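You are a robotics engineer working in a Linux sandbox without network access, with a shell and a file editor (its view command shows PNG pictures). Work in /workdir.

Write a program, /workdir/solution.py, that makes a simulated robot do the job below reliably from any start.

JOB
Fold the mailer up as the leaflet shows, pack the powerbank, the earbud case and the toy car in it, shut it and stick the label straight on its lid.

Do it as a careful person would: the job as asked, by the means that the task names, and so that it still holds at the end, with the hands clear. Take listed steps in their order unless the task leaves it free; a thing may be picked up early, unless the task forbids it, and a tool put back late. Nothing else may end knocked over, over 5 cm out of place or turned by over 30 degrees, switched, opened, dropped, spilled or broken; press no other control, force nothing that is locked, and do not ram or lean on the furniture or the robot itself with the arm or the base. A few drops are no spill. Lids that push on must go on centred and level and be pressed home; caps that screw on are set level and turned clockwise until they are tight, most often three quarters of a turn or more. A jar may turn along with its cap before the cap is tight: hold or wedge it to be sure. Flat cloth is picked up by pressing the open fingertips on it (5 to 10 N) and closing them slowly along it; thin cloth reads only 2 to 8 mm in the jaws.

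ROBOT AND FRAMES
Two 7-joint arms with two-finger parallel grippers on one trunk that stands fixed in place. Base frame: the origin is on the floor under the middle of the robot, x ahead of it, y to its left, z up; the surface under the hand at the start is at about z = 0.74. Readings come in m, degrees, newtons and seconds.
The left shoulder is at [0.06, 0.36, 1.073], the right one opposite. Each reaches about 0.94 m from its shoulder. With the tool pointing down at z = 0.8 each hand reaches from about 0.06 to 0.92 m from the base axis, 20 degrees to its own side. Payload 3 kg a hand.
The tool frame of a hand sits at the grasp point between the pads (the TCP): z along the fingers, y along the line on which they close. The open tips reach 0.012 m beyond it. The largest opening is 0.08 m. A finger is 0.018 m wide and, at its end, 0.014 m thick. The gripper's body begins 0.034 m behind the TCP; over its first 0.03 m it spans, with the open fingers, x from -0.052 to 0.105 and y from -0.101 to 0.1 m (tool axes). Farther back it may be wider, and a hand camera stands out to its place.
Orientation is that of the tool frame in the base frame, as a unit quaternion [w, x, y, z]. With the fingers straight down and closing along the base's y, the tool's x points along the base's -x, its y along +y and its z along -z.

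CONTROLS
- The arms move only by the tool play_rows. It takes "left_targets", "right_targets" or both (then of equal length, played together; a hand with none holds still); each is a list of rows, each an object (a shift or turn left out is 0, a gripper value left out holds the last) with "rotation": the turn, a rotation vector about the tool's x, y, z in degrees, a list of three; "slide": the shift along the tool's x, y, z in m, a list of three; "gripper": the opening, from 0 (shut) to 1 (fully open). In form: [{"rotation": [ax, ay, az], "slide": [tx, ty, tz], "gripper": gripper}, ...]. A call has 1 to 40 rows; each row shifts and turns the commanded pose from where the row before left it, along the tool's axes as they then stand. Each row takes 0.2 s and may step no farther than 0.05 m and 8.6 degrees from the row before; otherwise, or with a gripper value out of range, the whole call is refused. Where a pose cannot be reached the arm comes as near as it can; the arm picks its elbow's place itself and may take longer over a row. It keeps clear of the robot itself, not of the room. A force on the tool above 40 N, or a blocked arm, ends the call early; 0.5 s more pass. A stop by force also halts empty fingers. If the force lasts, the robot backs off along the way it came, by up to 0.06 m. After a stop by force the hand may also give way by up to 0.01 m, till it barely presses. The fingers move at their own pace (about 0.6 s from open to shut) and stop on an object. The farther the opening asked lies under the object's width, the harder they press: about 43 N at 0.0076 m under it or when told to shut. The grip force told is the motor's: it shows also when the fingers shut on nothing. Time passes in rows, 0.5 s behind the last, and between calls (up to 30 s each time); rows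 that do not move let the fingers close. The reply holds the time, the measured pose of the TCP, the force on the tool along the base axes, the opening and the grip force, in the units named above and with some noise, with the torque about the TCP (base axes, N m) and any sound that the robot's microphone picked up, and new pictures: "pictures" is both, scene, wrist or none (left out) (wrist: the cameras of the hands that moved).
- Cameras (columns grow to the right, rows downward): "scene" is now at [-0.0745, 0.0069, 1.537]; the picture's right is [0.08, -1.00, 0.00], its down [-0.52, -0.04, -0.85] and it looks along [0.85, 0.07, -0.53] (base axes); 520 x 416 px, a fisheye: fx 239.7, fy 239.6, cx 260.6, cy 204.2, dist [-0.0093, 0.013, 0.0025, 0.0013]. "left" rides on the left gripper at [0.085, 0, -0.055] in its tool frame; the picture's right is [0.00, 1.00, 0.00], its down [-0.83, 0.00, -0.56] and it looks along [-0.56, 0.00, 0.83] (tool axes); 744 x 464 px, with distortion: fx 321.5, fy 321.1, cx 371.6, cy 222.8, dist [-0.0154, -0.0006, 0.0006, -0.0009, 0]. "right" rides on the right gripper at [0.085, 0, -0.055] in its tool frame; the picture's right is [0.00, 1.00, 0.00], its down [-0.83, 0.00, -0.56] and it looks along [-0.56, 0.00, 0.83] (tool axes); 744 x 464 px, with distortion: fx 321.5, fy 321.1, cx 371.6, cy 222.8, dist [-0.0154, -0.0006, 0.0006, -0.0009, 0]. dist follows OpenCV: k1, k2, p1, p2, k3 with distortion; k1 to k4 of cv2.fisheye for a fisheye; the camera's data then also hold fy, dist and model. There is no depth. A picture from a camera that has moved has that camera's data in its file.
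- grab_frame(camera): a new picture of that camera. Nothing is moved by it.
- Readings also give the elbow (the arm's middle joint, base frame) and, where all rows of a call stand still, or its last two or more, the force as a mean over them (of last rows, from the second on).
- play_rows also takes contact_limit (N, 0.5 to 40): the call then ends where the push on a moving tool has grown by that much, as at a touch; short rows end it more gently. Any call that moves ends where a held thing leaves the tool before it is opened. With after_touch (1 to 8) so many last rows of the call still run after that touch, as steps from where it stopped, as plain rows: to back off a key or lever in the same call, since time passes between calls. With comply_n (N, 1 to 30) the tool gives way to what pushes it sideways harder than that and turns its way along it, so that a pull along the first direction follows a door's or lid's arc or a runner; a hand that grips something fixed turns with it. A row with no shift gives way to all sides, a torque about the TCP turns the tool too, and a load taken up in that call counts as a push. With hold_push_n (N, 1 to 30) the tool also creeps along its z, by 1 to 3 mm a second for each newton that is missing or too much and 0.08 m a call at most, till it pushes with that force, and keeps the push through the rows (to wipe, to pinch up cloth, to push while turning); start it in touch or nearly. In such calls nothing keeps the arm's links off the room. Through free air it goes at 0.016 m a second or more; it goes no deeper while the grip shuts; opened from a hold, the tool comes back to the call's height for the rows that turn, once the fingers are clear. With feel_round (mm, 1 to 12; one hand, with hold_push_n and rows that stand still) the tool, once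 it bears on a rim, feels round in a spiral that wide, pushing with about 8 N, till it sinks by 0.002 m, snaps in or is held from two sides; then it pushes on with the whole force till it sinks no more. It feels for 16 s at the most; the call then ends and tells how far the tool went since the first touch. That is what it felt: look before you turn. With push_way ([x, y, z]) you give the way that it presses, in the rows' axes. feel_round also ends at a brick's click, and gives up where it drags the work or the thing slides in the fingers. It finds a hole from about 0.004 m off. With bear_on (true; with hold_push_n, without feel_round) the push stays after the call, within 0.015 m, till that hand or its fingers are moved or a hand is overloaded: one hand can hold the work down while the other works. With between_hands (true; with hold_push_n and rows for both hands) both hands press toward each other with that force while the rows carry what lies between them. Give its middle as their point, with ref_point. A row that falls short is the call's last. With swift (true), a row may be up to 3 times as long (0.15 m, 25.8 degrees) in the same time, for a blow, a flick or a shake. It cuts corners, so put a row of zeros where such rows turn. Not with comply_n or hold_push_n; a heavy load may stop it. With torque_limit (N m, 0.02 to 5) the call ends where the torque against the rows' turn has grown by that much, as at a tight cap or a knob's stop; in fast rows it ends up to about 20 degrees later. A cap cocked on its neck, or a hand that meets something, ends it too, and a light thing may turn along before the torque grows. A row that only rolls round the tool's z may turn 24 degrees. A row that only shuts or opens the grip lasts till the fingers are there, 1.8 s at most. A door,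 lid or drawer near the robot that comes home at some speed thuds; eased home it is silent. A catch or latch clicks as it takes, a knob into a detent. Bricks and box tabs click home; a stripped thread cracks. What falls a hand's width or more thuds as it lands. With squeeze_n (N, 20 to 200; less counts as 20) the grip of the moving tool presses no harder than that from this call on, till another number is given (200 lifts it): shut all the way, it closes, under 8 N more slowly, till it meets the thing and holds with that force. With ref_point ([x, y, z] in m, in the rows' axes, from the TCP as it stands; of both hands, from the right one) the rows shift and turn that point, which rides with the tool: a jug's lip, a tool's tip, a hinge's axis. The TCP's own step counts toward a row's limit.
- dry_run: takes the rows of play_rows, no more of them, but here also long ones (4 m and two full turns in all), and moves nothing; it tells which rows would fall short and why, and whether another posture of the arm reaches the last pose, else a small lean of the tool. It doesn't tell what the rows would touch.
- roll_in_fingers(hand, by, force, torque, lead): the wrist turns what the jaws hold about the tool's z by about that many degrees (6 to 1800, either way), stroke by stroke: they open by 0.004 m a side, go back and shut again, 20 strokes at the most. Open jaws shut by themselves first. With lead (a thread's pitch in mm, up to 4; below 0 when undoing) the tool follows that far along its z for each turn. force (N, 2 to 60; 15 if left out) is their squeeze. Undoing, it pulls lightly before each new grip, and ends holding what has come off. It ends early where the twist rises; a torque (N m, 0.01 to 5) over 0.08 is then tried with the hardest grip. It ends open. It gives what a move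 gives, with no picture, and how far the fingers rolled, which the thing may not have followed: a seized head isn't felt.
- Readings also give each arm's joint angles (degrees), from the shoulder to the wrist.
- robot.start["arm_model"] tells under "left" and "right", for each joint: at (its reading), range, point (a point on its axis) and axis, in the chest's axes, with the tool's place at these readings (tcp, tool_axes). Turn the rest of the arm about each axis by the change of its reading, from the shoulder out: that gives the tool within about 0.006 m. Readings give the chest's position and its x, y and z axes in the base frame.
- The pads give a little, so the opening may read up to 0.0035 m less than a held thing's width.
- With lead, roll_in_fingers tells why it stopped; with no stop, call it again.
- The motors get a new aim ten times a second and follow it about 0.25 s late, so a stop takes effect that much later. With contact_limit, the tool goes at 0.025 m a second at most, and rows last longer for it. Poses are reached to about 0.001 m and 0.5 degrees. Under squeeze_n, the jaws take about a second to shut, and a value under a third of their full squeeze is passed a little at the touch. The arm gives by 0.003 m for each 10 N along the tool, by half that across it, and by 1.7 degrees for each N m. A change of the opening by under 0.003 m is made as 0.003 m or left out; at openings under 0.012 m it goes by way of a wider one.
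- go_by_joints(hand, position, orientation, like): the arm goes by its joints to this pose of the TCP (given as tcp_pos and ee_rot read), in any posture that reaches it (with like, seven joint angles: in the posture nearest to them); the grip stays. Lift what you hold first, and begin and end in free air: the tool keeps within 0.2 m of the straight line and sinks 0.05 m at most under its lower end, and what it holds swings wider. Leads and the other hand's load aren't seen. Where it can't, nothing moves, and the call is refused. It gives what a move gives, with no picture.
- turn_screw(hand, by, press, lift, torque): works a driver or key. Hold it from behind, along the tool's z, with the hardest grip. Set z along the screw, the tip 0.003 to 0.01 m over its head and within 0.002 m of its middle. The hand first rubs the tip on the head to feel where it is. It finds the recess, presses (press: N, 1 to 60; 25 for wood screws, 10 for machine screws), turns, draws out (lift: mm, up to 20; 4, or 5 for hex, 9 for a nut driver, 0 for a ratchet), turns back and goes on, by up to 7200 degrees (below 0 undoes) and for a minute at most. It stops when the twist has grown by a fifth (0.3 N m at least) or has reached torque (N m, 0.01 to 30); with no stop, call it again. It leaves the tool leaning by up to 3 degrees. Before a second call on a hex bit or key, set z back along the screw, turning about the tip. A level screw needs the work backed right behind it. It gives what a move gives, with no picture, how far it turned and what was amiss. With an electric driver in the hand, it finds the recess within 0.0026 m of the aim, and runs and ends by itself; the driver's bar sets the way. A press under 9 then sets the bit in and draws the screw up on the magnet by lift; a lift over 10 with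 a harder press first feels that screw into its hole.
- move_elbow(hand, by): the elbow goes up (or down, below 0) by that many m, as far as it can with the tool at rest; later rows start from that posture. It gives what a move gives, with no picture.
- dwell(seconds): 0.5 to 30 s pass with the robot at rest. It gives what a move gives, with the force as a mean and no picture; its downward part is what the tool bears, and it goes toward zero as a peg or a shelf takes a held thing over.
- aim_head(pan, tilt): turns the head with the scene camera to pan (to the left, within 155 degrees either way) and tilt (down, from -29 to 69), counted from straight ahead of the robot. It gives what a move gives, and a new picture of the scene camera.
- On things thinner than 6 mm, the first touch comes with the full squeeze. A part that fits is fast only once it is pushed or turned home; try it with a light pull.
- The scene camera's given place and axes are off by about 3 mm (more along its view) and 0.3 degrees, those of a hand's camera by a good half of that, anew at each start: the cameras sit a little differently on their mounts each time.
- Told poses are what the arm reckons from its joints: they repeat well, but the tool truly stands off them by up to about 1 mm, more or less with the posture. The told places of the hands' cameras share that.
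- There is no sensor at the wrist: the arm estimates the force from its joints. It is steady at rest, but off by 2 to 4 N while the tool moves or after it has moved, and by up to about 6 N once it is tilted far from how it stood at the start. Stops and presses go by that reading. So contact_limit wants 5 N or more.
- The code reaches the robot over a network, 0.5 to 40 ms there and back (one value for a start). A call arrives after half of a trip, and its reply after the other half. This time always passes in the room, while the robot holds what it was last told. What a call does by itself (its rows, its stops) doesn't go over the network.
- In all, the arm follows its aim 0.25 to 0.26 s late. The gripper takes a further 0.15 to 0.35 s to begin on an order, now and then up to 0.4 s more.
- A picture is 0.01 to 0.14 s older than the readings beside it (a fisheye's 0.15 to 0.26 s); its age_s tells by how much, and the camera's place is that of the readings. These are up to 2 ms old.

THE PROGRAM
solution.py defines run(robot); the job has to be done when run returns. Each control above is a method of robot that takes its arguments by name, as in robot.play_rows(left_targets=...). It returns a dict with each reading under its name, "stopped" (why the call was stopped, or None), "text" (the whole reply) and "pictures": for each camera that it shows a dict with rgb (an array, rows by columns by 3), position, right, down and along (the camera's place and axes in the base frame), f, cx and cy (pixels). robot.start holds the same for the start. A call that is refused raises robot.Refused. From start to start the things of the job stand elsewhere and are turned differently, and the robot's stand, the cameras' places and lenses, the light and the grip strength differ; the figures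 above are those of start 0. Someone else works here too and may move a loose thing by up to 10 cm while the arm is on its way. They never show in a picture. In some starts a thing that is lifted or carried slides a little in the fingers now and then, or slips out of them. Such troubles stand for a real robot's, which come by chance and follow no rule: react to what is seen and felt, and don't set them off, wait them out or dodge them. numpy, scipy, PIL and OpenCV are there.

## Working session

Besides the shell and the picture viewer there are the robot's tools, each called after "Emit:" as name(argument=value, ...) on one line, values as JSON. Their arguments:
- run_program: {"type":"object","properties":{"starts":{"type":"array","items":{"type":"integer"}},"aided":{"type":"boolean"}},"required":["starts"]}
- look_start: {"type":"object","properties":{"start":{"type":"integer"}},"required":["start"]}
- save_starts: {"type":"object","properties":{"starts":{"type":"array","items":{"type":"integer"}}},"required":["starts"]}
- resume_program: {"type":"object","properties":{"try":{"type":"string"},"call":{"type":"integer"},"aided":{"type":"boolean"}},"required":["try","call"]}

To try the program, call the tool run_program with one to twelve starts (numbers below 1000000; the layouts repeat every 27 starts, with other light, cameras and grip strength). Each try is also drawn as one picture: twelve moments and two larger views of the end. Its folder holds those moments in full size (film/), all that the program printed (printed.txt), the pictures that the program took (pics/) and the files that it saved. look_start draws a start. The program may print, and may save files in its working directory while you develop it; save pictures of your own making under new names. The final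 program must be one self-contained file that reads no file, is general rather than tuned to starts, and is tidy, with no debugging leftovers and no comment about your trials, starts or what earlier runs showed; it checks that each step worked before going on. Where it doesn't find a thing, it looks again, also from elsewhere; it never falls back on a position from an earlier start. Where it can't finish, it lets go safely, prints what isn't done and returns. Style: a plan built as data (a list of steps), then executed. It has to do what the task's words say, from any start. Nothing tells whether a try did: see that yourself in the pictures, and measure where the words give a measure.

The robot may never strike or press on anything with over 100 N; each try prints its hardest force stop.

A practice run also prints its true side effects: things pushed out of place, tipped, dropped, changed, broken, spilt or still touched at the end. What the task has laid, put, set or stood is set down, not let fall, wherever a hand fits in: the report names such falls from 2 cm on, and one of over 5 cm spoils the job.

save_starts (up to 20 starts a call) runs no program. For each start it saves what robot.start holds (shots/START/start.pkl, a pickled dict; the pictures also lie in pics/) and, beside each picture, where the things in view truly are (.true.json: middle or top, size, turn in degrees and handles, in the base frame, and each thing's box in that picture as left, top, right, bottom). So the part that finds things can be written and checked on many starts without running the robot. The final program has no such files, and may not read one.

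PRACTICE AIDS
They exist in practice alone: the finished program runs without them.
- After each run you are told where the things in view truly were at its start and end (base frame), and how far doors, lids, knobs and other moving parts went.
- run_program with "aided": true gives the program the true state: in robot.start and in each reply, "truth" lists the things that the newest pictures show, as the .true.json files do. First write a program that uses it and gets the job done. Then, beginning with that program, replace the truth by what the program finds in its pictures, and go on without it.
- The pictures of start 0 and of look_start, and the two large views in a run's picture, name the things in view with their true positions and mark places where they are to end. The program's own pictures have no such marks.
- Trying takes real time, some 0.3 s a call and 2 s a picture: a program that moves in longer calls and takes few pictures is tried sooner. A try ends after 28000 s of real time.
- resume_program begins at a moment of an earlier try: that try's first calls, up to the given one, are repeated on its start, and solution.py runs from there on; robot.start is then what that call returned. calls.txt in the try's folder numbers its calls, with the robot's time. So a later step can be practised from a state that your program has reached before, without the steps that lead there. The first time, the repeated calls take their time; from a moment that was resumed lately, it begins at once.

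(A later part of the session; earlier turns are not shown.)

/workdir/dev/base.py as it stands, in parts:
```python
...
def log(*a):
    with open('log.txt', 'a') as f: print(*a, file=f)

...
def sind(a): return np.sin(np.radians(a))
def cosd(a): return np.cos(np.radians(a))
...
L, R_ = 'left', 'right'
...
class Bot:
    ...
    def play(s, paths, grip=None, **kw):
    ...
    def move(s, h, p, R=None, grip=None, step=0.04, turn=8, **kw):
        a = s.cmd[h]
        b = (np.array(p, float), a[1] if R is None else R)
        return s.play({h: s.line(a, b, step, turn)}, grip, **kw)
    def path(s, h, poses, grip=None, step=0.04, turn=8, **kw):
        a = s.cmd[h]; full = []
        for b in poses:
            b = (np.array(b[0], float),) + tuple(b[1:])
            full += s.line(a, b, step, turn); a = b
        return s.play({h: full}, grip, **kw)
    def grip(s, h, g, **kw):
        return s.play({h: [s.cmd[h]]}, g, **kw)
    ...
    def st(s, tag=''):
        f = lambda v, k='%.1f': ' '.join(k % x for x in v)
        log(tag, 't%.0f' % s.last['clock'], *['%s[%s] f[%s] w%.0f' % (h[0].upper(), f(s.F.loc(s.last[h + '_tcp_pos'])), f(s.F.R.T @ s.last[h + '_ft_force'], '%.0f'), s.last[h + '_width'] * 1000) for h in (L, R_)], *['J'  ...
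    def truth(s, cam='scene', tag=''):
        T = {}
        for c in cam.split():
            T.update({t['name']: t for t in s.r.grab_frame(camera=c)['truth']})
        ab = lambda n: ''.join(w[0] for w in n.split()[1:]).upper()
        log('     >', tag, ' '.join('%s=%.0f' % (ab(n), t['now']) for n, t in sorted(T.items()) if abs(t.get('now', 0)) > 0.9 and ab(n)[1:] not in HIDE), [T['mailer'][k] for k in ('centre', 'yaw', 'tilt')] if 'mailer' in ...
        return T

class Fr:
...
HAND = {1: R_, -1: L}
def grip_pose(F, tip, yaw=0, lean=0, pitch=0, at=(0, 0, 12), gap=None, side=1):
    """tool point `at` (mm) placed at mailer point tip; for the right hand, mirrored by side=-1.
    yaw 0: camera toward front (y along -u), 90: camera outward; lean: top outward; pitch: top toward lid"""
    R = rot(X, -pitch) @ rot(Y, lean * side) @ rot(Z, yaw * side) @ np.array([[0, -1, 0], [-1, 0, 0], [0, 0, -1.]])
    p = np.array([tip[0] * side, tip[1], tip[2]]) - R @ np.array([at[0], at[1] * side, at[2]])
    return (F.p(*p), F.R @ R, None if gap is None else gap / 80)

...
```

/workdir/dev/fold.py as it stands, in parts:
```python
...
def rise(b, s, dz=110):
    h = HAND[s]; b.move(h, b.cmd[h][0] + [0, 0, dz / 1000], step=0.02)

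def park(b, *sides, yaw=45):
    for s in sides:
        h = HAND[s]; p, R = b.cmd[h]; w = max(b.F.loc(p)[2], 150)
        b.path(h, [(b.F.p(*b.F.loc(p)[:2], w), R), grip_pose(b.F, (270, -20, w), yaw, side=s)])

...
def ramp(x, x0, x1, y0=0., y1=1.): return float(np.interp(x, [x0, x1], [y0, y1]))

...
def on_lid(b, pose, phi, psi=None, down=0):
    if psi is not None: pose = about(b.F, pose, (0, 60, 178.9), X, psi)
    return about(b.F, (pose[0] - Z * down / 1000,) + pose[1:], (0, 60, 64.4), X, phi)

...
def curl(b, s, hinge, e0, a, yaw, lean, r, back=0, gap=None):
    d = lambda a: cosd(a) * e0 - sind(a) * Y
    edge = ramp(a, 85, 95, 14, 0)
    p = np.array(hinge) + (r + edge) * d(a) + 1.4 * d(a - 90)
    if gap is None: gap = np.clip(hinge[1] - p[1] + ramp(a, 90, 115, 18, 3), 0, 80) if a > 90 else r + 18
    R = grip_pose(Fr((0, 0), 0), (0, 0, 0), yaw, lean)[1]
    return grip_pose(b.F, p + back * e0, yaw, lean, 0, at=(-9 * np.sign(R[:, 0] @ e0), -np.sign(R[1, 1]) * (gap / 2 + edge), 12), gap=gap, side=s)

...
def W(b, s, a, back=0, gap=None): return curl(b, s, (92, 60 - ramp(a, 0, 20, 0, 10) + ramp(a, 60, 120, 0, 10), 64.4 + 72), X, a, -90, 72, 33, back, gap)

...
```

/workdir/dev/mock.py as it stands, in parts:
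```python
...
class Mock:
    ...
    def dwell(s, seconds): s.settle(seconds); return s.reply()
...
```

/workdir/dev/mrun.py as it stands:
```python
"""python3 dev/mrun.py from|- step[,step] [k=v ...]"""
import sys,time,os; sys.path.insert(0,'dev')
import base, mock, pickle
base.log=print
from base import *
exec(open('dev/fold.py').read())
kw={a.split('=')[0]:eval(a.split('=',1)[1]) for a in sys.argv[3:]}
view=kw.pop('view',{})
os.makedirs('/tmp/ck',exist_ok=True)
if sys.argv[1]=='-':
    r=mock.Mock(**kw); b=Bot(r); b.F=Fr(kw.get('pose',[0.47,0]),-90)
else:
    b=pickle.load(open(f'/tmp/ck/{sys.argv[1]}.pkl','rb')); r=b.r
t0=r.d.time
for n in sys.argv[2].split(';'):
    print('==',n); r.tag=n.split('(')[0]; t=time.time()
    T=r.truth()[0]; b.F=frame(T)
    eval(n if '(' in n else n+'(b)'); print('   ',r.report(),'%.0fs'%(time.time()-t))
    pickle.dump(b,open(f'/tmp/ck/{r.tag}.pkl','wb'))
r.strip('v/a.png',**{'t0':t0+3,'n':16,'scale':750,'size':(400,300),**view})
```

```bash
cd /workdir && ./last 170
```

```text
/workdir/runs/039_start25
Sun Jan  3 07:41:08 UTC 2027
== grab_front(b,-1) 488.0
     >   [[0.458, 0.019, 0.741], -90.0, 0]
== flap1 493.6
     >  BW=89 FW=89 [[0.457, 0.019, 0.742], -90.0, 0]
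 t501 L[-72.7 -60.6 53.2] f[2 -1 6] w3 R[78.0 60.2 220.5] f[0 0 2] w3 Jl[25 18 14 145 98 18 -148] Jr[26 16 -13 135 101 81 30]
 t506 L[-72.6 -60.6 53.2] f[2 -1 6] w3 R[78.2 1.6 169.9] f[2 0 6] w3 Jl[25 18 14 145 98 18 -148] Jr[29 21 -14 145 113 90 -86]
     >  FW=89 L=8 TF=93 [[0.457, 0.019, 0.741], -90.0, 0]
     >  BW=91 FW=89 TF=47 [[0.457, 0.019, 0.741], -90.0, 0]
== flap2 510.6
     >  BW=91 FW=89 TF=47 [[0.457, 0.019, 0.742], -90.0, 0]
 t519 L[-72.7 -60.6 53.2] f[2 -0 6] w3 R[46.6 41.7 196.4] f[-0 -1 4] w51 Jl[25 18 14 145 98 18 -148] Jr[33 8 2 133 37 31 -85]
     >  BW=91 FW=89 L=5 TF=82 [[0.457, 0.019, 0.741], -90.0, 0]
 t523 L[-72.7 -60.6 53.2] f[2 -0 6] w3 R[46.6 50.1 167.7] f[0 -1 4] w21 Jl[25 18 14 145 98 18 -148] Jr[35 13 -0 132 41 29 -90]
     >  FW=89 TF=146 [[0.457, 0.019, 0.741], -90.0, 0]
  ! ['stopped in row 5 (right hand): the held thing left the tool; the commanded pose is now the measured one']
 t527 L[-72.7 -60.6 53.2] f[2 1 2] w3 R[46.3 59.6 163.7] f[-2 -3 1] w6 Jl[25 18 14 145 98 18 -148] Jr[35 14 -0 130 40 30 -90]
     >  FW=89 TF=172 [[0.457, 0.019, 0.741], -90.0, 0]
     >  BW=90 FW=89 L=1 TF=96 [[0.457, 0.019, 0.741], -90.0, 0]
== wing(b,1) 532.7
     >  BW=90 FW=89 L=1 TF=96 [[0.457, 0.019, 0.741], -90.0, 0]
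 t542 L[-73.1 -60.6 53.2] f[-0 0 1] w3 R[108.4 47.9 131.1] f[2 1 1] w51 Jl[25 18 14 145 98 18 -148] Jr[17 22 -4 135 96 70 24]
     >  BW=91 FW=89 RLW=88 TF=96 [[0.457, 0.02, 0.742], -90.0, 1]
 t546 L[-72.8 -60.4 53.2] f[-1 -0 1] w3 R[79.3 53.0 132.0] f[4 1 1] w20 Jl[25 18 14 145 99 18 -148] Jr[19 24 -2 132 98 68 24]
     >  BW=90 FW=89 RLW=146 TF=96 [[0.458, 0.021, 0.742], -89.0, 0]
 t548 L[-72.8 -60.4 53.2] f[-1 0 1] w3 R[73.9 59.6 131.7] f[3 -0 2] w6 Jl[25 18 14 145 99 18 -148] Jr[21 25 -3 131 98 68 26]
     >  BW=90 FW=89 RLW=172 TF=96 [[0.458, 0.02, 0.742], -89.0, 0]
== drop_front(b,-1) 548.1
     >  BW=90 FW=89 RLW=172 TF=96 [[0.458, 0.02, 0.742], -89.0, 0]
== wing(b,-1) 553.1
     >  BW=90 FW=89 RLW=172 TF=96 [[0.462, 0.023, 0.742], -92.0, 0]
 t563 L[-107.7 48.3 131.3] f[-3 1 1] w51 R[76.3 57.8 131.8] f[3 0 2] w6 Jl[-17 25 25 134 82 62 25] Jr[21 25 -3 131 98 68 25]
     >  LLW=89 RLW=172 TF=96 [[0.461, 0.022, 0.742], -91.0, 0]
 t566 L[-77.9 52.8 131.4] f[-2 -1 -0] w20 R[76.2 57.9 131.8] f[2 1 1] w6 Jl[-14 27 27 132 85 60 26] Jr[21 25 -3 131 99 68 25]
     >  LLW=150 RLW=172 TF=96 [[0.464, 0.024, 0.741], -93.0, 0]
 t569 L[-73.3 59.6 131.2] f[-2 -3 1] w7 R[75.6 58.2 131.8] f[2 2 1] w6 Jl[-14 28 27 130 84 60 26] Jr[21 25 -3 131 99 68 25]
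     >  LLW=172 RLW=172 TF=96 [[0.464, 0.024, 0.741], -93.0, 0]
== unwing(b,1) 569.2
     >  LLW=172 RLW=172 TF=96 [[0.464, 0.024, 0.742], -93.0, 0]
     >  BW=90 LLW=172 RLW=104 TF=96 [[0.467, 0.021, 0.741], -90.0, 0]
== unwing(b,-1) 573.0
     >  LLW=172 RLW=104 TF=96 [[0.467, 0.021, 0.741], -90.0, 0]
     >  LLW=101 RLW=103 [[0.47, 0.021, 0.741], -90.0, 0]
```

```bash
cd /workdir
cat >> dev/fold.py <<'E'

def both(b, f, xs, **kw): return b.play({HAND[s]: [f(s, x) for x in xs] for s in (1, -1)}, **kw)

def lower(b, peak=52, at=33):
    both(b, lambda s, x: on_lid(b, W(b, s, 175, 0, 0), x), range(3, peak + 1, 3)); b.st(); b.truth('scene left right')
    both(b, lambda s, x: on_lid(b, W(b, s, 175, 0, 0), x), range(peak - 3, at - 1, -4)); b.st()
    both(b, lambda s, x: on_lid(b, W(b, s, x), at), range(170, 80, -8)); b.st()
    both(b, lambda s, x: on_lid(b, W(b, s, 82, x), at), range(20, 101, 20)); b.truth('scene left right')
    park(b, 1, -1)

def shut(b):
    d = lambda a: np.array([0, -sind(a), cosd(a)]); o = np.array([0, 59, 64.4])
    T = lambda phi, up=0: grip_pose(b.F, o + 35 * X + 104 * d(phi) + 1.4 * d(phi - 90) + up * Z, 0, 0, 0, (9, 0, 12), 50, -1)
    def P(phi, psi, out=0):
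        p = o + 114.5 * d(phi) + ramp(phi, 52, 68, 38, 24) * d(phi + psi) + 1.4 * d(phi + psi - 90) + (75 + out) * X
        return grip_pose(b.F, p, 90, 45, 0, (0, 14, 5), 0)
    b.path(L, [T(10, 40), T(10)]); b.path(L, [T(x) for x in range(14, 51, 4)], step=.008); b.st(); b.truth('scene left right')
    b.path(R_, [P(50, 60, 60), P(50, 60)]); b.path(R_, [P(50, x) for x in range(70, 111, 5)]); b.st(); b.truth('scene left right')
    b.play({L: [T(x) for x in range(51, 69)], R_: [P(x, ramp(x, 62, 68, 110, 105)) for x in range(51, 69)]}); b.st(); b.truth('scene left right')
    b.path(R_, [P(68, 70), P(68, 70, 120)], step=.02); b.truth('scene left right')
    b.path(L, [T(x) for x in range(70, 87, 2)]); b.st(); b.truth('scene left right')
    for x in range(87, 95):
        r = b.path(L, [T(x)], step=.001); b.st(); b.truth('scene left right')
        if r['left_ft_force'][2] > 20: break
    b.path(L, [T(x) for x in range(90, 60, -2)]); rise(b, -1); b.truth('scene left right')
    park(b, 1, -1); log(b.truth('scene left right').values())
E
python3 dev/mrun.py wing "lower;shut" "view=dict(el=20,az=50,scale=700,at=(0,20,120),n=20)" 2>&1 | cut -c1-400
```

```text
== lower
 t86 L[-78.4 4.1 105.6] f[-15 -3 9] w3 R[78.2 4.2 105.5] f[14 -2 8] w3
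     >  BW=92 FW=89 LLW=179 L=50 RLW=180 TF=84 [[0.4589, 0.0332, 0.7414], -91.0, 0]
 t87 L[-77.7 19.4 119.3] f[-13 -1 2] w3 R[77.6 19.9 119.2] f[13 1 2] w3
 t90 L[-114.1 12.4 113.5] f[0 0 0] w51 R[114.1 12.4 113.5] f[0 0 0] w51
     >  BW=91 FW=89 LLW=95 L=21 RLW=95 TF=84 [[0.4603, 0.0336, 0.7414], -90.9, 0]
    L.tip|lid:13.3@81.9-89.0 R.tip|lid:11.1@81.9-88.9 R.tip|right lid wing:10.4@81.9-89.0 L.tip|left lid wing:12.7@81.9-89.0 L.body|left outer wall:10.1@85.0-86.0 peak {'l': 23, 'r': 24}
    {'lim': (16, 'lJ4=158@99.2'), 'arm': (0.171, 'cam-cam@87.6'), 'err': (0, 'r@99.2')} gap 100 L.body-R.body@87.6 4s
== shut
 t104 L[-35.0 -10.7 145.0] f[0 0 2] w50 R[273.6 -19.7 162.0] f[0 0 0] w51
     >  BW=92 FW=89 LLW=93 L=48 RLW=93 TF=85 [[0.4603, 0.0336, 0.7414], -90.9, 0]
 t109 L[-35.1 -10.5 144.5] f[-0 1 1] w50 R[78.8 -29.5 106.7] f[1 -2 1] w-0
     >  BW=92 FW=89 LLW=93 L=52 RLW=91 TF=95 [[0.4705, 0.063, 0.7414], -82.9, 0]
 t113 L[-34.8 -27.8 117.2] f[1 1 2] w50 R[78.5 -37.5 87.2] f[0 0 0] w-0
     >  BW=92 FW=89 LLW=92 L=68 RLW=91 TF=92 [[0.4693, 0.0646, 0.7414], -82.3, 0]
     >  BW=92 FW=89 LLW=92 L=68 RLW=91 TF=91 [[0.4694, 0.0646, 0.7414], -82.3, 0]
 t118 L[-34.7 -35.5 86.4] f[2 1 4] w50 R[198.5 -50.3 93.9] f[0 0 0] w0
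     >  BW=92 FW=91 LLW=92 L=84 RLW=91 TF=70 [[0.4694, 0.0647, 0.7414], -82.3, 0]
 t118 L[-34.7 -35.6 84.9] f[1 1 5] w50 R[198.5 -50.3 93.9] f[0 0 0] w-0
     >  BW=92 FW=92 LLW=92 L=85 RLW=91 TF=70 [[0.4694, 0.0647, 0.7414], -82.3, 0]
 t119 L[-34.8 -35.7 84.1] f[1 1 8] w50 R[198.5 -50.3 93.9] f[0 0 0] w0
     >  BW=92 FW=92 LLW=92 L=85 RLW=91 TF=68 [[0.4694, 0.0647, 0.7414], -82.3, 0]
 t120 L[-34.8 -35.8 83.1] f[1 1 11] w50 R[198.5 -50.3 93.9] f[0 0 0] w0
     >  BW=92 FW=92 LLW=92 L=86 RLW=91 TF=65 [[0.4694, 0.0647, 0.7414], -82.3, 0]
 t121 L[-34.8 -35.9 82.3] f[1 1 14] w50 R[198.5 -50.3 93.9] f[0 0 0] w-0
     >  BW=92 FW=92 LLW=92 L=86 RLW=90 TF=60 [[0.4694, 0.0647, 0.7414], -82.3, 0]
 t122 L[-34.8 -35.9 81.5] f[1 0 17] w50 R[198.5 -50.3 93.9] f[0 0 0] w0
     >  BW=92 FW=92 LLW=92 L=86 RLW=90 TF=56 [[0.4694, 0.0647, 0.7414], -82.3, 0]
 t123 L[-34.9 -35.9 81.0] f[1 0 21] w50 R[198.5 -50.3 93.9] f[0 0 0] w0
     >  BW=92 FW=92 LLW=92 L=87 RLW=90 TF=52 [[0.4694, 0.0647, 0.7414], -82.3, 0]
     >  BW=91 FW=91 LLW=91 L=43 RLW=90 TF=79 [[0.4694, 0.0647, 0.7414], -82.3, 0]
     >  BW=91 FW=91 LLW=91 L=42 RLW=90 TF=80 [[0.4694, 0.0647, 0.7414], -82.3, 0]
dict_values([{'name': 'mailer', 'centre': [0.4694, 0.0647, 0.7414], 'yaw': -82.3, 'tilt': 0}, {'name': 'mailer front wall', 'now': 91.2}, {'name': 'mailer right front ear', 'now': 89.7}, {'name': 'mailer left front ear', 'now': 89.7}, {'name': 'mailer back wall', 'now': 91.4}, {'name': 'mailer right back ear', 'now': 89.7}, {'name': 'mailer left back ear', 'now': 89.7}, {'name': 'mailer lid', 'now
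    L.tip|lid:7.2@102.5-126.6 R.tip|tuck flap:5.3@106.2-110.2 R.tip|right lid wing:4.3@107.2-111.6 peak {'l': 22, 'r': 13}
    {'lim': (13, 'rJ4=161@129.6'), 'arm': (0.012, 'body-block@112.8'), 'err': (0, 'r@99.6')} gap 0 L.body-R.block@114.0 6s
```

View /workdir/v/a.png

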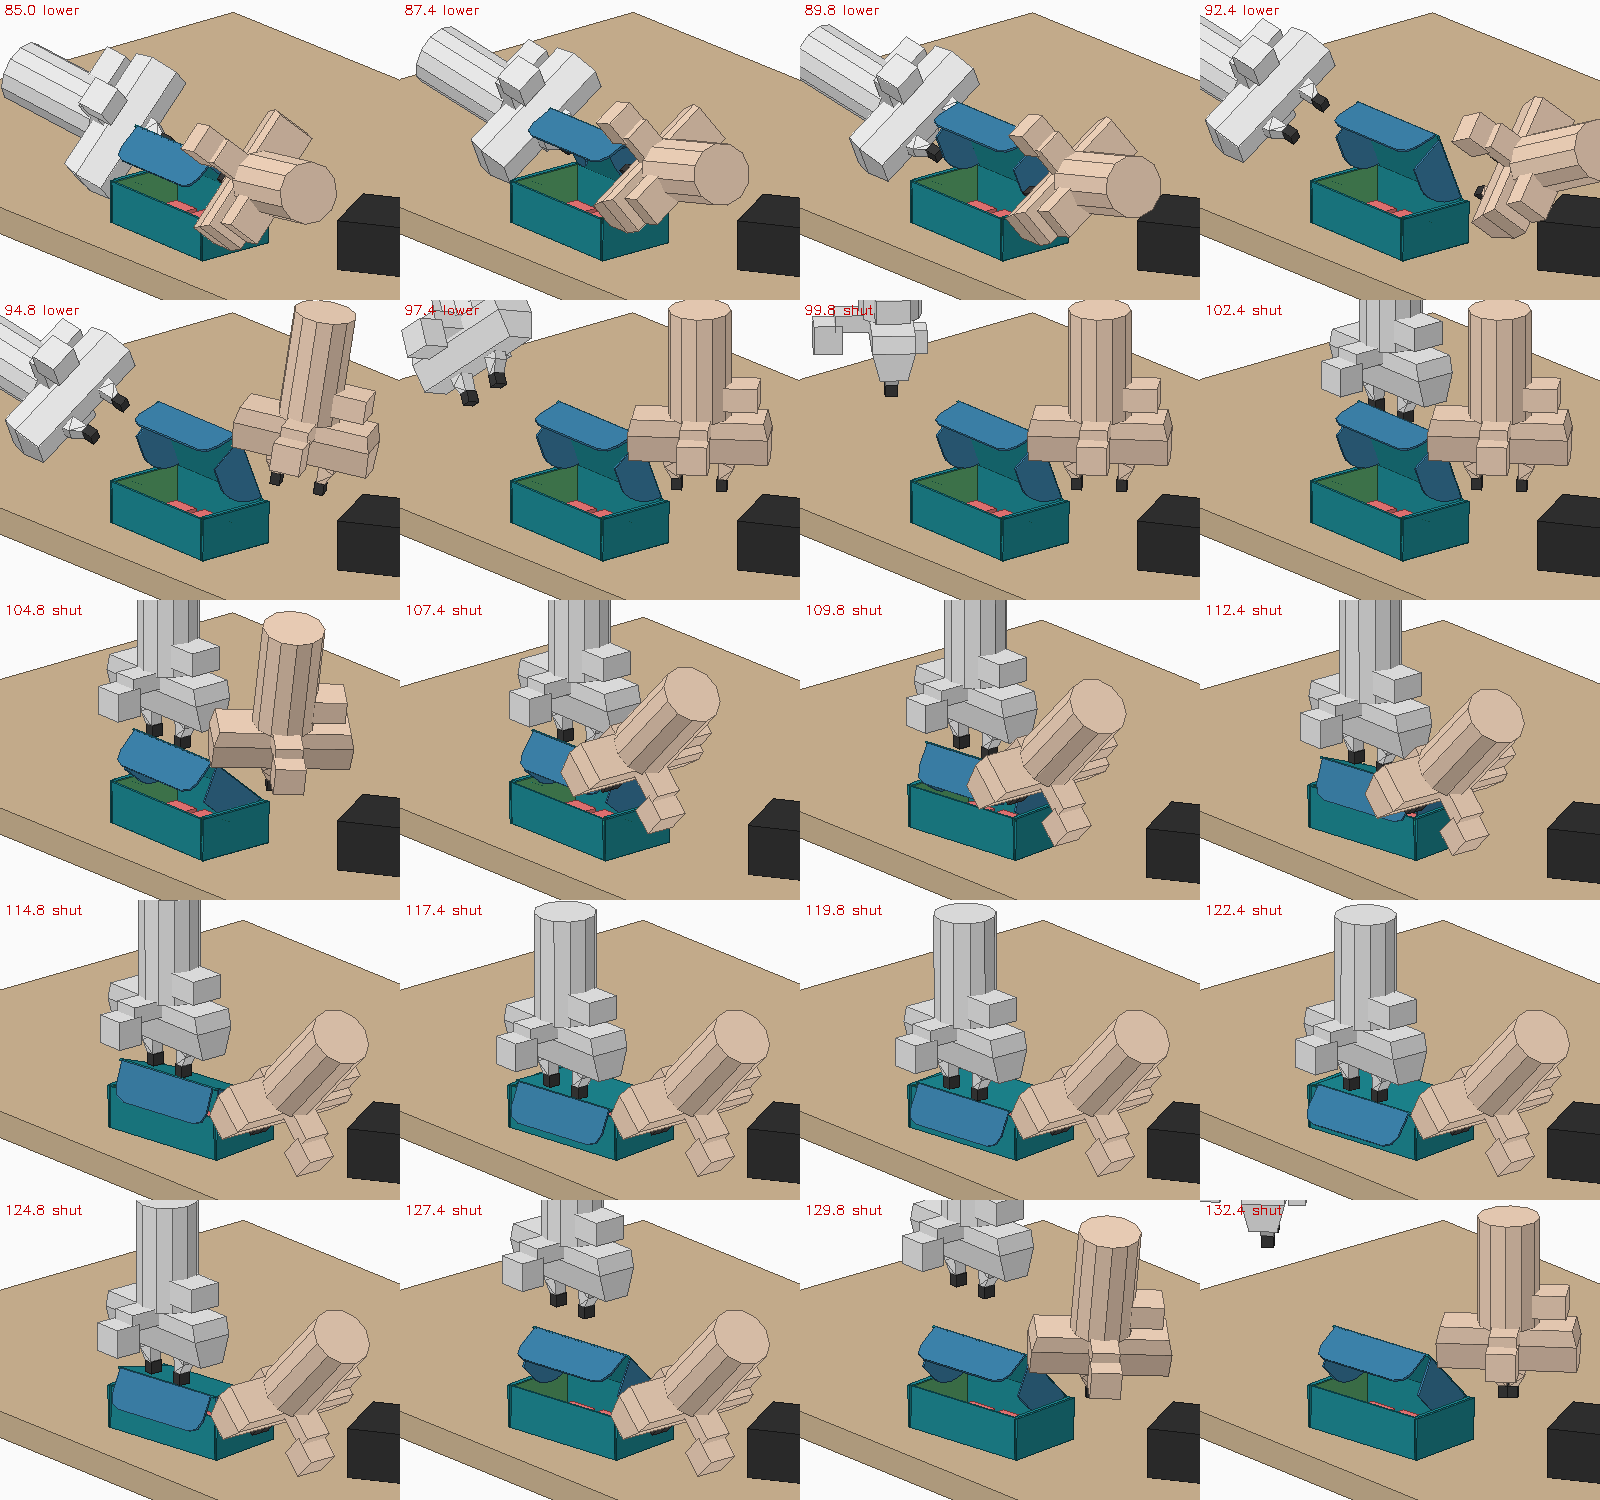

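```bash
cd /workdir && sed -i 's/return grip_pose(b.F, p, 90, 45, 0, (0, 14, 5), 0)/return grip_pose(b.F, p, 90, 45, 0, (0, -14, 5), 0)/; s/o + 35 \* X + 104 \* d(phi) + 1.4 \* d(phi - 90) + up \* Z, 0, 0, 0, (9, 0, 12), 50, -1)/o + 55 * X + 104 * d(phi) + 1.4 * d(phi - 90) + up * Z, 0, 8, 0, (9, -14, 12), 0, -1)/' dev/fold.py; python3 dev/mrun.py lower "shut" 2>&1 | cut -c1-200 | (head -10; tail -3); grep -n " 569.2 " runs/039*/calls.txt
```

```text
== shut
 t104 L[-42.8 -10.7 146.8] f[-0 0 2] w-0 R[273.6 -19.7 162.0] f[0 0 0] w51
     >  BW=92 FW=89 LLW=93 L=48 RLW=93 TF=85 [[0.4603, 0.0336, 0.7414], -90.9, 0]
 t109 L[-42.8 -10.7 146.3] f[-0 0 1] w-0 R[78.6 -57.3 106.7] f[0 -1 1] w-0
     >  BW=92 FW=89 LLW=93 L=48 RLW=93 TF=116 [[0.4603, 0.0337, 0.7414], -90.9, 0]
 t113 L[-42.8 -27.7 119.3] f[0 1 3] w-0 R[78.6 -65.6 87.2] f[0 -1 -0] w-0
     >  BW=92 FW=88 LLW=92 L=66 RLW=93 TF=103 [[0.4633, 0.0358, 0.7414], -87.9, 0]
     >  BW=92 FW=88 LLW=92 L=66 RLW=92 TF=103 [[0.4633, 0.0358, 0.7414], -87.9, 0]
 t118 L[-42.7 -35.7 87.5] f[0 -0 2] w-0 R[198.5 -78.3 93.9] f[0 0 0] w0
     >  BW=92 FW=88 LLW=92 L=84 RLW=92 TF=94 [[0.4633, 0.0358, 0.7414], -87.9, 0]
412:412 569.2 s play_rows
413:413 569.2 s grab_frame
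414:414 569.2 s grab_frame
```

```bash
cd /workdir && python3 - <<'E'
s=open('dev/fold.py').read()
s=s.replace("def lower(b, peak=52, at=33):\n","def lower(b, peak=46, at=33):\n    m = (b.cmd[L][0] + b.cmd[R_][0]) / 2; d = b.cmd[R_][0] - b.cmd[L][0]; b.F = Fr(m, np.degrees(np.arctan2(d[1], d[0]))); b.F.o = b.F.p(0, -60, 0)\n")
s=s.replace("b.truth('scene left right')","b.truth('scene')")
open('dev/fold.py','w').write(s)
E
dev/mk "lower;shut"
```

```text
(no output)
```

Emit:
resume_program(try="039_start25", call=412, aided=true)

```text
start 25: the program ran to its end; ended at 629 s after 48 calls; force stops 1, the hardest at 48 N; side effects: none; picture: runs/040_start25/film.png
truly, at the start (base frame, m): mailer middle [0.426, 0.036, 0.741], turned -91.0 degrees; powerbank middle [0.518, 0.45, 0.75], turned 143.0 degrees; mailer inside top [0.43, 0.036, 0.743], turned -91.0 degrees; earbud case middle [0.543, 0.284, 0.751], turned 46.0 degrees; toy car middle [0.377, 0.463, 0.752], turned 3.0 degrees; label middle [0.57, -0.261, 0.815], turned -58.0 degrees; mailer lid middle [0.605, 0.033, 0.741], turned to -0.0 degrees (shut 90.0, open 0.0); mailer back wall middle [0.516, 0.035, 0.741], turned to -0.0 degrees (shut 90.0, open 0.0); mailer right lid wing middle [0.604, -0.082, 0.741], turned to 0.0 degrees (shut 90.0, open 0.0); mailer right back ear middle [0.513, -0.092, 0.741], turned to 0.0 degrees (shut 90.0, open 0.0); mailer tuck flap middle [0.691, 0.032, 0.741], turned to -0.0 degrees (shut 90.0, open 0.0); mailer left lid wing middle [0.608, 0.148, 0.741], turned to 0.0 degrees (shut 90.0, open 0.0); mailer left back ear middle [0.517, 0.161, 0.741], turned to 0.0 degrees (shut 90.0, open 0.0); mailer right outer wall middle [0.424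, -0.099, 0.741], turned to -0.0 degrees (shut 90.0, open 0.0); mailer right wall top middle [0.423, -0.134, 0.741], turned to 0.0 degrees (shut 90.0, open 0.0); label feeder middle [0.604, -0.24, 0.777], turned -58.0 degrees
truly, at the end (base frame, m): mailer middle [0.454, 0.031, 0.741], turned -86.0 degrees; powerbank middle [0.455, 0.027, 0.753], turned -177.0 degrees; earbud case middle [0.454, 0.074, 0.754], turned 2.0 degrees; toy car middle [0.458, -0.015, 0.755], turned 4.0 degrees; label middle [0.57, -0.261, 0.815], turned -58.0 degrees; mailer right wall top middle [0.461, -0.069, 0.805], turned to 80.2 degrees (shut 90.0, open 0.0); mailer right lid wing middle [0.458, -0.056, 0.82], turned to 103.2 degrees (shut 90.0, open 0.0); mailer right front ear middle [0.429, -0.072, 0.771], turned to 89.5 degrees (shut 90.0, open 0.0); mailer right outer wall middle [0.462, -0.073, 0.773], turned to 89.6 degrees (shut 90.0, open 0.0); label feeder middle [0.604, -0.24, 0.777], turned -58.0 degrees; mailer right inner wall middle [0.461, -0.066, 0.775], turned to 99.1 degrees (shut 90.0, open 0.0); mailer left lid wing middle [0.444, 0.118, 0.82], turned to 101.2 degrees (shut 90.0, open 0.0); mailer left wall top middle [0.446, 0.13, 0.805], turned to 80.6 degrees (shut 90.0, open 0.0); mailer left outer wall middle [0.446, 0.134, 0.773], turned to 89.6 degrees (shut 90.0, open 0.0); mailer tuck flap middle [0.397, 0.026, 0.853], turned to 76.1 degrees (shut 90.0, open 0.0); mailer left inner wall middle [0.446, 0.127, 0.775], turned to 98.6 degrees (shut 90.0, open 0.0)
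truly, parts that move: mailer lid turns from 90 (shut) to 0 (open) degrees: -0 at the start, -1.9 to 86.6 on the way, 53.2 at the end; mailer back wall turns from 90 (shut) to 0 (open) degrees: -0 at the start, -0 to 91.2 on the way, 91.2 at the end; mailer right lid wing turns from 90 (shut) to 0 (open) degrees: 0 at the start, -0.2 to 172 on the way, 103.2 at the end; mailer right back ear turns from 90 (shut) to 0 (open) degrees: 0 at the start, 0 to 89.5 on the way, 89.5 at the end; mailer tuck flap turns from 90 (shut) to 0 (open) degrees: -0 at the start, -0 to 172 on the way, 76.1 at the end; mailer left lid wing turns from 90 (shut) to 0 (open) degrees: 0 at the start, 0 to 172 on the way, 101.2 at the end; mailer left back ear turns from 90 (shut) to 0 (open) degrees: 0 at the start, 0 to 90 on the way, 89.5 at the end; mailer right outer wall turns from 90 (shut) to 0 (open) degrees: -0 at the start, -0 to 89.6 on the way, 89.6 at the end
```

```bash
cd /workdir && ./last 170; tail -1 runs/040*/log.txt | tr '{' '\n' | grep -v pivot | cut -c1-250
```

```text
/workdir/runs/040_start25
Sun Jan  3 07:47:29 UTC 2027
== lower 569.2
     >  LLW=172 RLW=172 TF=96 [[0.464, 0.024, 0.741], -93.0, 0]
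 t573 L[-75.1 10.1 110.1] f[-4 -4 6] w7 R[74.3 9.2 110.6] f[6 2 8] w6 Jl[-15 25 28 143 106 60 -36] Jr[23 22 -2 144 124 70 -35]
     >  LLW=172 L=44 RLW=172 TF=96 [[0.462, 0.025, 0.741], -93.0, 0]
 t574 L[-75.1 19.0 117.7] f[-6 -2 4] w7 R[74.3 18.2 118.1] f[5 1 6] w6 Jl[-15 24 28 141 102 59 -22] Jr[23 21 -1 142 119 67 -22]
 t577 L[-113.4 12.6 113.5] f[2 -1 -0] w51 R[114.1 11.8 113.2] f[1 1 2] w51 Jl[-18 24 26 143 97 62 -20] Jr[19 20 -3 145 114 70 -21]
     >  LLW=101 RLW=103 [[0.46, 0.025, 0.741], -93.0, 0]
== shut 586.4
     >  LLW=101 RLW=103 TF=96 [[0.46, 0.025, 0.741], -93.0, 0]
 t591 L[-42.2 -10.0 146.9] f[1 -1 1] w0 R[272.1 -17.6 161.8] f[-0 -1 -1] w51 Jl[-4 9 38 142 3 26 30] Jr[18 -9 -1 159 -0 30 -25]
     >  FW=89 LLW=101 L=47 RLW=103 TF=96 [[0.459, 0.025, 0.741], -92.0, 0]
 t596 L[-42.6 -9.6 146.7] f[0 0 0] w0 R[77.8 -56.8 105.8] f[-0 -1 -0] w0 Jl[-4 9 38 142 2 26 30] Jr[57 11 -20 147 107 37 -148]
     >  FW=89 LLW=101 L=46 RLW=103 TF=111 [[0.459, 0.027, 0.741], -89.0, 0]
 t600 L[-41.7 -24.9 124.5] f[-2 1 14] w0 R[77.6 -65.4 86.9] f[1 -1 1] w0 Jl[-2 11 37 145 -0 22 32] Jr[57 14 -19 147 111 38 -151]
     >  FW=88 LLW=101 L=60 RLW=103 TF=101 [[0.459, 0.029, 0.741], -86.0, 0]
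     >  FW=88 LLW=101 L=61 RLW=103 TF=100 [[0.459, 0.029, 0.741], -86.0, 0]
  ! ['stopped in row 5 (left hand): the force on the tool passed its limit at 48 N (the readings are from after the stop); the commanded pose is now the measured one']
 t604 L[-41.6 -24.0 121.8] f[2 1 2] w10 R[197.3 -78.6 92.7] f[0 -0 2] w0 Jl[-1 12 36 145 -1 21 33] Jr[48 5 -26 160 98 42 -157]
     >  FW=89 LLW=101 L=62 RLW=103 TF=95 [[0.458, 0.03, 0.741], -86.0, 0]
 t612 L[-44.0 -35.8 87.2] f[2 1 4] w0 R[197.3 -78.9 92.9] f[-0 0 2] w0 Jl[2 17 32 146 -7 16 36] Jr[48 4 -26 160 98 42 -157]
     >  FW=91 LLW=101 L=84 RLW=103 TF=73 [[0.454, 0.03, 0.741], -86.0, 0]
 t613 L[-43.8 -35.5 86.5] f[2 1 5] w0 R[197.3 -79.0 92.9] f[-0 0 2] w0 Jl[3 17 32 146 -7 15 36] Jr[48 4 -26 160 98 42 -157]
     >  FW=91 LLW=101 L=84 RLW=103 TF=72 [[0.454, 0.03, 0.741], -86.0, 0]
 t614 L[-43.8 -36.1 85.0] f[1 -0 7] w0 R[197.3 -79.0 92.9] f[-0 0 2] w0 Jl[3 17 31 146 -7 15 37] Jr[48 4 -26 160 98 42 -157]
     >  FW=91 LLW=101 L=85 RLW=103 TF=68 [[0.454, 0.03, 0.741], -86.0, 0]
 t615 L[-43.7 -35.9 83.8] f[-0 -1 9] w0 R[197.3 -79.0 92.9] f[-0 0 2] w0 Jl[3 17 31 146 -7 15 37] Jr[48 4 -26 160 98 42 -157]
     >  FW=91 LLW=101 L=85 RLW=103 TF=63 [[0.454, 0.03, 0.741], -86.0, 0]
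 t616 L[-43.6 -36.0 82.9] f[-2 -1 12] w0 R[197.2 -79.1 92.9] f[-0 0 2] w0 Jl[4 17 31 146 -8 15 37] Jr[48 4 -26 160 98 42 -157]
     >  FW=91 LLW=101 L=86 RLW=103 TF=58 [[0.454, 0.03, 0.741], -86.0, 0]
 t617 L[-43.5 -36.1 82.4] f[-2 -2 15] w0 R[197.2 -79.1 93.0] f[-0 0 2] w0 Jl[4 17 30 146 -8 15 37] Jr[48 4 -26 160 98 42 -157]
     >  FW=91 LLW=101 L=86 RLW=103 TF=55 [[0.454, 0.03, 0.741], -86.0, 0]
 t618 L[-43.4 -36.1 81.9] f[-3 -3 18] w0 R[197.2 -79.2 93.0] f[-0 0 2] w0 Jl[4 18 30 146 -8 15 37] Jr[48 4 -26 160 98 42 -157]
     >  FW=91 LLW=101 L=86 RLW=103 TF=52 [[0.454, 0.03, 0.741], -86.0, 0]
 t619 L[-43.3 -35.9 81.3] f[-3 -4 21] w0 R[197.2 -79.2 93.0] f[-0 0 2] w0 Jl[4 18 30 146 -8 15 37] Jr[48 4 -26 160 98 42 -157]
     >  FW=91 LLW=101 L=87 RLW=103 TF=49 [[0.454, 0.03, 0.741], -86.0, 0]
     >  FW=91 LLW=101 L=53 RLW=103 TF=76 [[0.454, 0.031, 0.741], -86.0, 0]
     >  LLW=101 RLW=103 TF=76 [[0.454, 0.031, 0.741], -86.0, 0]
dict_values([{'name': 'mailer', 'centre': [0.454, 0.031, 0.741], 'size': [0.206, 0.118, 0.003], 'yaw': -86.0, 'tilt': 0, 'foot_top_z': [0.74, 0.743]}, {'name': 'powerbank
dict_values([
'name': 'mailer', 'centre': [0.454, 0.031, 0.741], 'size': [0.206, 0.118, 0.003], 'yaw': -86.0, 'tilt': 0, 'foot_top_z': [0.74, 0.743]}, 
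'name': 'powerbank', 'centre': [0.455, 0.027, 0.753], 'size': [0.078, 0.036, 0.021], 'yaw': -177.0, 'tilt': 0, 'foot_top_z': [0.743, 0.764]}, 
'name': 'mailer inside', 'top': [0.458, 0.031, 0.743], 'size': [0.162, 0.091], 'yaw': -86.0}, 
'name': 'earbud case', 'centre': [0.454, 0.074, 0.754], 'size': [0.058, 0.044, 0.023], 'yaw': 2.0, 'tilt': 0, 'foot_top_z': [0.743, 0.766]}, 
'name': 'toy car', 'centre': [0.458, -0.015, 0.755], 'size': [0.07, 0.03, 0.024], 'yaw': 4.0, 'tilt': 0, 'foot_top_z': [0.743, 0.766]}, 
'name': 'label', 'centre': [0.57, -0.261, 0.815], 'size': [0.062, 0.086, 0.0], 'yaw': -58.0, 'tilt': 0, 'foot_top_z': [0.814, 0.816]}, 
'name': 'label feeder', 'centre': [0.604, -0.24, 0.777], 'size': [0.12, 0.118, 0.075], 'yaw': -58.0, 'tilt': 0, 'foot_top_z': [0.74, 0.815]}, 
```

```bash
cd /workdir && grep -n " 52[67]\.. " runs/039*/calls.txt; cat >> dev/fold.py <<'E'

def exp1(b, s=1):
    h = HAND[s]
    Q = lambda a, back=0: curl(b, s, (50, 60 - ramp(a, 30, 80, 0, 12) + ramp(a, 110, 170, 0, 12), 178.6), Z, a, 90, 22, 33, back)
    for wait, up in ((0, 0), (0, 0), (15, 0), (0, 20)):
        if up: b.grip(h, .12); b.move(h, b.cmd[h][0] + [0, 0, up / 1000], step=.004); b.grip(h, 0); b.st(); b.truth(); b.grip(h, .12); b.path(h, [Q(170)], step=.004)
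        if wait: b.r.dwell(seconds=wait)
        for i in range(2): r = b.path(h, [Q(x) for x in range(170, 80, -5)] if not i else [Q(80)])
        b.truth()
        b.path(h, [Q(x) for x in range(90, 171, 8)]); b.grip(h, 0); b.st(); b.truth()
E
dev/mk exp1
```

```text
367:367 526.6 s play_rows
368:368 526.7 s grab_frame
369:369 526.7 s grab_frame
370:370 526.7 s grab_frame
```

Emit:
resume_program(try="039_start25", call=367, aided=true)

```text
start 25: the program ran to its end; ended at 595 s after 34 calls; force stops 0; side effects: post box front is still touched; post box lid is still touched; post box flap is still touched; picture: runs/041_start25/film.png
truly, at the start (base frame, m): mailer middle [0.426, 0.036, 0.741], turned -91.0 degrees; powerbank middle [0.518, 0.45, 0.75], turned 143.0 degrees; mailer inside top [0.43, 0.036, 0.743], turned -91.0 degrees; earbud case middle [0.543, 0.284, 0.751], turned 46.0 degrees; toy car middle [0.377, 0.463, 0.752], turned 3.0 degrees; label middle [0.57, -0.261, 0.815], turned -58.0 degrees; mailer lid middle [0.605, 0.033, 0.741], turned to -0.0 degrees (shut 90.0, open 0.0); mailer back wall middle [0.516, 0.035, 0.741], turned to -0.0 degrees (shut 90.0, open 0.0); mailer right lid wing middle [0.604, -0.082, 0.741], turned to 0.0 degrees (shut 90.0, open 0.0); mailer right back ear middle [0.513, -0.092, 0.741], turned to 0.0 degrees (shut 90.0, open 0.0); mailer tuck flap middle [0.691, 0.032, 0.741], turned to -0.0 degrees (shut 90.0, open 0.0); mailer left lid wing middle [0.608, 0.148, 0.741], turned to 0.0 degrees (shut 90.0, open 0.0); mailer left back ear middle [0.517, 0.161, 0.741], turned to 0.0 degrees (shut 90.0, open 0.0); mailer right outer wall middle [0.424, -0.099, 0.741], turned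 to -0.0 degrees (shut 90.0, open 0.0); mailer right wall top middle [0.423, -0.134, 0.741], turned to 0.0 degrees (shut 90.0, open 0.0); label feeder middle [0.604, -0.24, 0.777], turned -58.0 degrees
truly, at the end (base frame, m): mailer middle [0.458, 0.019, 0.741], turned -90.0 degrees; powerbank middle [0.46, 0.016, 0.753], turned -180.0 degrees; mailer inside top [0.462, 0.019, 0.743], turned -90.0 degrees; earbud case middle [0.459, 0.061, 0.754], turned 0.0 degrees; toy car middle [0.459, -0.025, 0.755], turned 0.0 degrees; label middle [0.57, -0.261, 0.815], turned -58.0 degrees; mailer left front ear middle [0.424, 0.119, 0.772], turned to 89.5 degrees (shut 90.0, open 0.0); mailer tuck flap middle [0.514, 0.019, 0.891], turned to 172.0 degrees (shut 90.0, open 0.0); mailer lid middle [0.518, 0.019, 0.862], turned to 0.9 degrees (shut 90.0, open 0.0); mailer left wall top middle [0.457, 0.119, 0.805], turned to 80.4 degrees (shut 90.0, open 0.0); mailer left inner wall middle [0.457, 0.116, 0.775], turned to 98.8 degrees (shut 90.0, open 0.0); mailer left outer wall middle [0.457, 0.123, 0.773], turned to 89.6 degrees (shut 90.0, open 0.0); mailer front wall middle [0.398, 0.019, 0.773], turned to 88.5 degrees (shut 90.0, open 0.0); mailer right lid wing middle [0.518, -0.096, 0.863], turned to -0.2 degrees (shut 90.0, open 0.0); mailer left back ear middle [0.49, 0.119, 0.772], turned to 89.5 degrees (shut 90.0, open 0.0); mailer right wall top middle [0.458, -0.081, 0.805], turned to 80.2 degrees (shut 90.0, open 0.0)
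truly, parts that move: mailer lid turns from 90 (shut) to 0 (open) degrees: -0 at the start, -1.9 to 7.8 on the way, 0.9 at the end; mailer back wall turns from 90 (shut) to 0 (open) degrees: -0 at the start, -0 to 90.8 on the way, 90.2 at the end; mailer right lid wing turns from 90 (shut) to 0 (open) degrees: 0 at the start, -0.2 to 0 on the way, -0.2 at the end; mailer right back ear turns from 90 (shut) to 0 (open) degrees: 0 at the start, 0 to 0 on the way, 0 at the end; mailer tuck flap turns from 90 (shut) to 0 (open) degrees: -0 at the start, -0 to 172 on the way, 172 at the end; mailer left lid wing turns from 90 (shut) to 0 (open) degrees: 0 at the start, 0 to 0.3 on the way, 0.3 at the end; mailer left back ear turns from 90 (shut) to 0 (open) degrees: 0 at the start, 0 to 89.5 on the way, 89.5 at the end; mailer right outer wall turns from 90 (shut) to 0 (open) degrees: -0 at the start, -0 to 89.6 on the way, 89.6 at the end
```

```bash
cd /workdir && ./last 110
```

```text
/workdir/runs/041_start25
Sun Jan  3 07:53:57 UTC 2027
== exp1 526.6
     >  FW=89 TF=172 [[0.457, 0.019, 0.741], -90.0, 0]
     >  BW=90 FW=89 L=1 TF=96 [[0.457, 0.019, 0.741], -90.0, 0]
 t536 L[-72.4 -60.4 53.4] f[2 2 2] w3 R[45.8 58.0 160.7] f[-2 -2 1] w7 Jl[25 18 14 145 98 18 -148] Jr[34 14 1 
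     >  FW=88 L=1 TF=172 [[0.458, 0.019, 0.741], -90.0, 0]
     >  BW=90 FW=89 L=1 TF=100 [[0.457, 0.019, 0.741], -90.0, 0]
 t549 L[-72.3 -60.4 53.4] f[2 2 2] w3 R[45.7 58.7 160.6] f[-1 -1 2] w7 Jl[25 18 14 145 99 18 -148] Jr[33 14 2 
     >  FW=88 L=1 TF=172 [[0.458, 0.019, 0.741], -90.0, 0]
     >  BW=90 FW=89 L=2 TF=104 [[0.457, 0.019, 0.741], -90.0, 0]
 t579 L[-72.4 -60.8 53.4] f[2 0 2] w3 R[45.5 59.0 159.8] f[-1 -2 1] w8 Jl[25 18 14 145 98 18 -148] Jr[32 14 2 
     >  FW=89 TF=172 [[0.457, 0.019, 0.741], -90.0, 0]
 t583 L[-72.4 -60.7 53.3] f[0 -0 2] w3 R[46.0 59.1 179.9] f[-1 -1 0] w4 Jl[25 18 14 145 98 18 -148] Jr[33 12 2
     >  FW=89 L=1 TF=172 [[0.457, 0.019, 0.742], -90.0, 0]
     >  BW=90 FW=89 L=2 TF=104 [[0.457, 0.019, 0.741], -90.0, 0]
 t595 L[-72.4 -60.4 53.3] f[1 1 1] w3 R[44.9 58.8 160.4] f[-0 -4 0] w7 Jl[25 18 14 145 99 18 -148] Jr[34 14 1 
     >  FW=88 TF=172 [[0.458, 0.019, 0.741], -90.0, 0]
```

```bash
cd /workdir && python3 - <<'E'
s=open('dev/fold.py').read()
s=s[:s.index('def shut')]
s+='''def shut(b, s=1):
    h = HAND[s]; d = lambda a: np.array([0, -sind(a), cosd(a)]); o = np.array([0, 59, 64.4])
    A = lambda phi: o + 85 * d(phi) + 1.4 * d(phi - 90)
    T = lambda phi, pitch=0, gap=80, up=0: grip_pose(b.F, A(phi) + up * Z, 90, 0, pitch, (0, -gap / 2, 12), gap, s)
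    def V(phi, psi, gap=37):
        B = o + 114.5 * d(phi) + np.arange(5, 50, .2)[:, None] * d(phi + psi) + 1.4 * d(phi + psi - 90) - A(phi)
        e = B[np.abs(np.linalg.norm(B, axis=1) - gap).argmin()]
        return T(phi, np.degrees(np.arctan2(e[2], -e[1])), gap)
    b.path(h, [T(0, up=80), T(5)]); b.path(h, [T(x) for x in range(10, 51, 4)], step=.008); b.st(); b.truth('scene')
    b.path(h, [T(50, -20 * t, 80 - 43 * t) for t in np.linspace(0, 1, 14)] + [V(50, 113)]); b.st(); b.truth('scene')
    for i in range(2):
        r = b.path(h, [V(x, ramp(x, 64, 71, 113, 107)) for x in range(52 + 10 * i, 62 + 10 * i)]); b.st(); b.truth('scene')
    b.path(h, [T(71 + 9 * t, -27 * (1 - t), 37 + 15 * t) for t in np.linspace(0.1, 1, 10)]); b.st(); b.truth('scene')
    for x in (80, 84, 86, 88, 89, 90, 91, 92, 93, 94, 95, 96, 97):
        r = b.path(h, [T(x, 0, 52)], step=.0012); b.st(); b.truth('scene')
        if r[h + '_ft_force'][2] > 24: break
    b.path(h, [T(x, 0, 52) for x in range(90, 60, -2)]); rise(b, s); b.truth('scene')
    park(b, 1, -1); log(b.truth('scene').values())
'''
open('dev/fold.py','w').write(s)
E
python3 dev/mrun.py lower "shut" 2>&1 | cut -c1-200 > /tmp/o; head -12 /tmp/o; tail -2 /tmp/o; grep -n " 586.4 " runs/040*/calls.txt; dev/mk shut
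```

```text
== shut
 t105 L[-266.4 -18.8 162.0] f[0 0 0] w51 R[0.0 -45.2 133.0] f[0 0 3] w80
     >  BW=92 FW=89 LLW=93 L=47 RLW=93 TF=95 [[0.4603, 0.0336, 0.7414], -90.9, 0]
 t108 L[-266.4 -18.8 162.0] f[0 0 0] w51 R[-0.0 -27.3 125.6] f[-0 -2 3] w37
     >  BW=92 FW=89 LLW=93 L=43 RLW=93 TF=125 [[0.4517, 0.0336, 0.7414], -90.8, 0]
 t111 L[-266.4 -18.8 162.0] f[0 0 0] w51 R[0.0 -37.6 108.6] f[0 -3 4] w37
     >  BW=92 FW=89 LLW=93 L=55 RLW=93 TF=125 [[0.4518, 0.0336, 0.7414], -90.8, 0]
 t113 L[-266.4 -18.8 162.0] f[0 0 0] w51 R[-0.0 -43.8 94.3] f[-0 -3 4] w37
     >  BW=92 FW=89 LLW=92 L=66 RLW=93 TF=122 [[0.452, 0.0336, 0.7414], -90.8, 0]
 t116 L[-266.4 -18.8 162.0] f[0 0 0] w51 R[-0.0 -50.1 93.4] f[-0 2 3] w52
     >  BW=92 FW=88 LLW=92 L=76 RLW=92 TF=100 [[0.4517, 0.0337, 0.7414], -90.8, 0]
 t117 L[-266.4 -18.8 162.0] f[0 0 0] w51 R[-0.0 -50.1 93.3] f[-0 1 2] w52
    R.tip|tuck flap:1.2@101.7-114.3 R.tip|lid:10.3@103.1-132.0 peak {'l': 0, 'r': 21}
    {'lim': (16, 'lJ4=158@100.0'), 'arm': (0.118, 'wrist-l7@107.2'), 'err': (0, 'r@99.6')} gap 100 L.body-R.body@101.2 7s
423:423 586.4 s play_rows
424:424 586.4 s grab_frame
425:425 586.4 s grab_frame
```

```bash
cd /workdir && sed -i 's/A = lambda phi: o + 85 \* d(phi)/A = lambda phi: o + ramp(phi, 18, 46, 104, 85) * d(phi)/' dev/fold.py; python3 dev/mrun.py lower "shut" 2>&1 | cut -c1-200 > /tmp/o; head -11 /tmp/o; dev/mk shut
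```

```text
== shut
 t105 L[-266.4 -18.8 162.0] f[0 0 0] w51 R[0.0 -45.2 133.0] f[0 0 3] w80
     >  BW=92 FW=89 LLW=93 L=47 RLW=93 TF=85 [[0.4603, 0.0336, 0.7414], -90.9, 0]
 t109 L[-266.4 -18.8 162.0] f[0 0 0] w51 R[-0.0 -27.3 125.6] f[-0 -2 3] w37
     >  BW=92 FW=89 LLW=93 L=44 RLW=93 TF=124 [[0.4523, 0.0338, 0.7414], -90.8, 0]
 t111 L[-266.4 -18.8 162.0] f[0 0 0] w51 R[-0.0 -37.6 108.6] f[-0 -3 4] w37
     >  BW=92 FW=89 LLW=93 L=55 RLW=93 TF=124 [[0.4523, 0.0338, 0.7414], -90.8, 0]
 t114 L[-266.4 -18.8 162.0] f[0 0 0] w51 R[-0.0 -43.8 94.3] f[-0 -3 4] w37
     >  BW=92 FW=89 LLW=92 L=66 RLW=93 TF=121 [[0.4525, 0.0338, 0.7414], -90.8, 0]
 t116 L[-266.4 -18.8 162.0] f[0 0 0] w51 R[-0.0 -50.1 93.4] f[-0 2 3] w52
     >  BW=92 FW=88 LLW=92 L=76 RLW=92 TF=100 [[0.4523, 0.0338, 0.7414], -90.8, 0]
```

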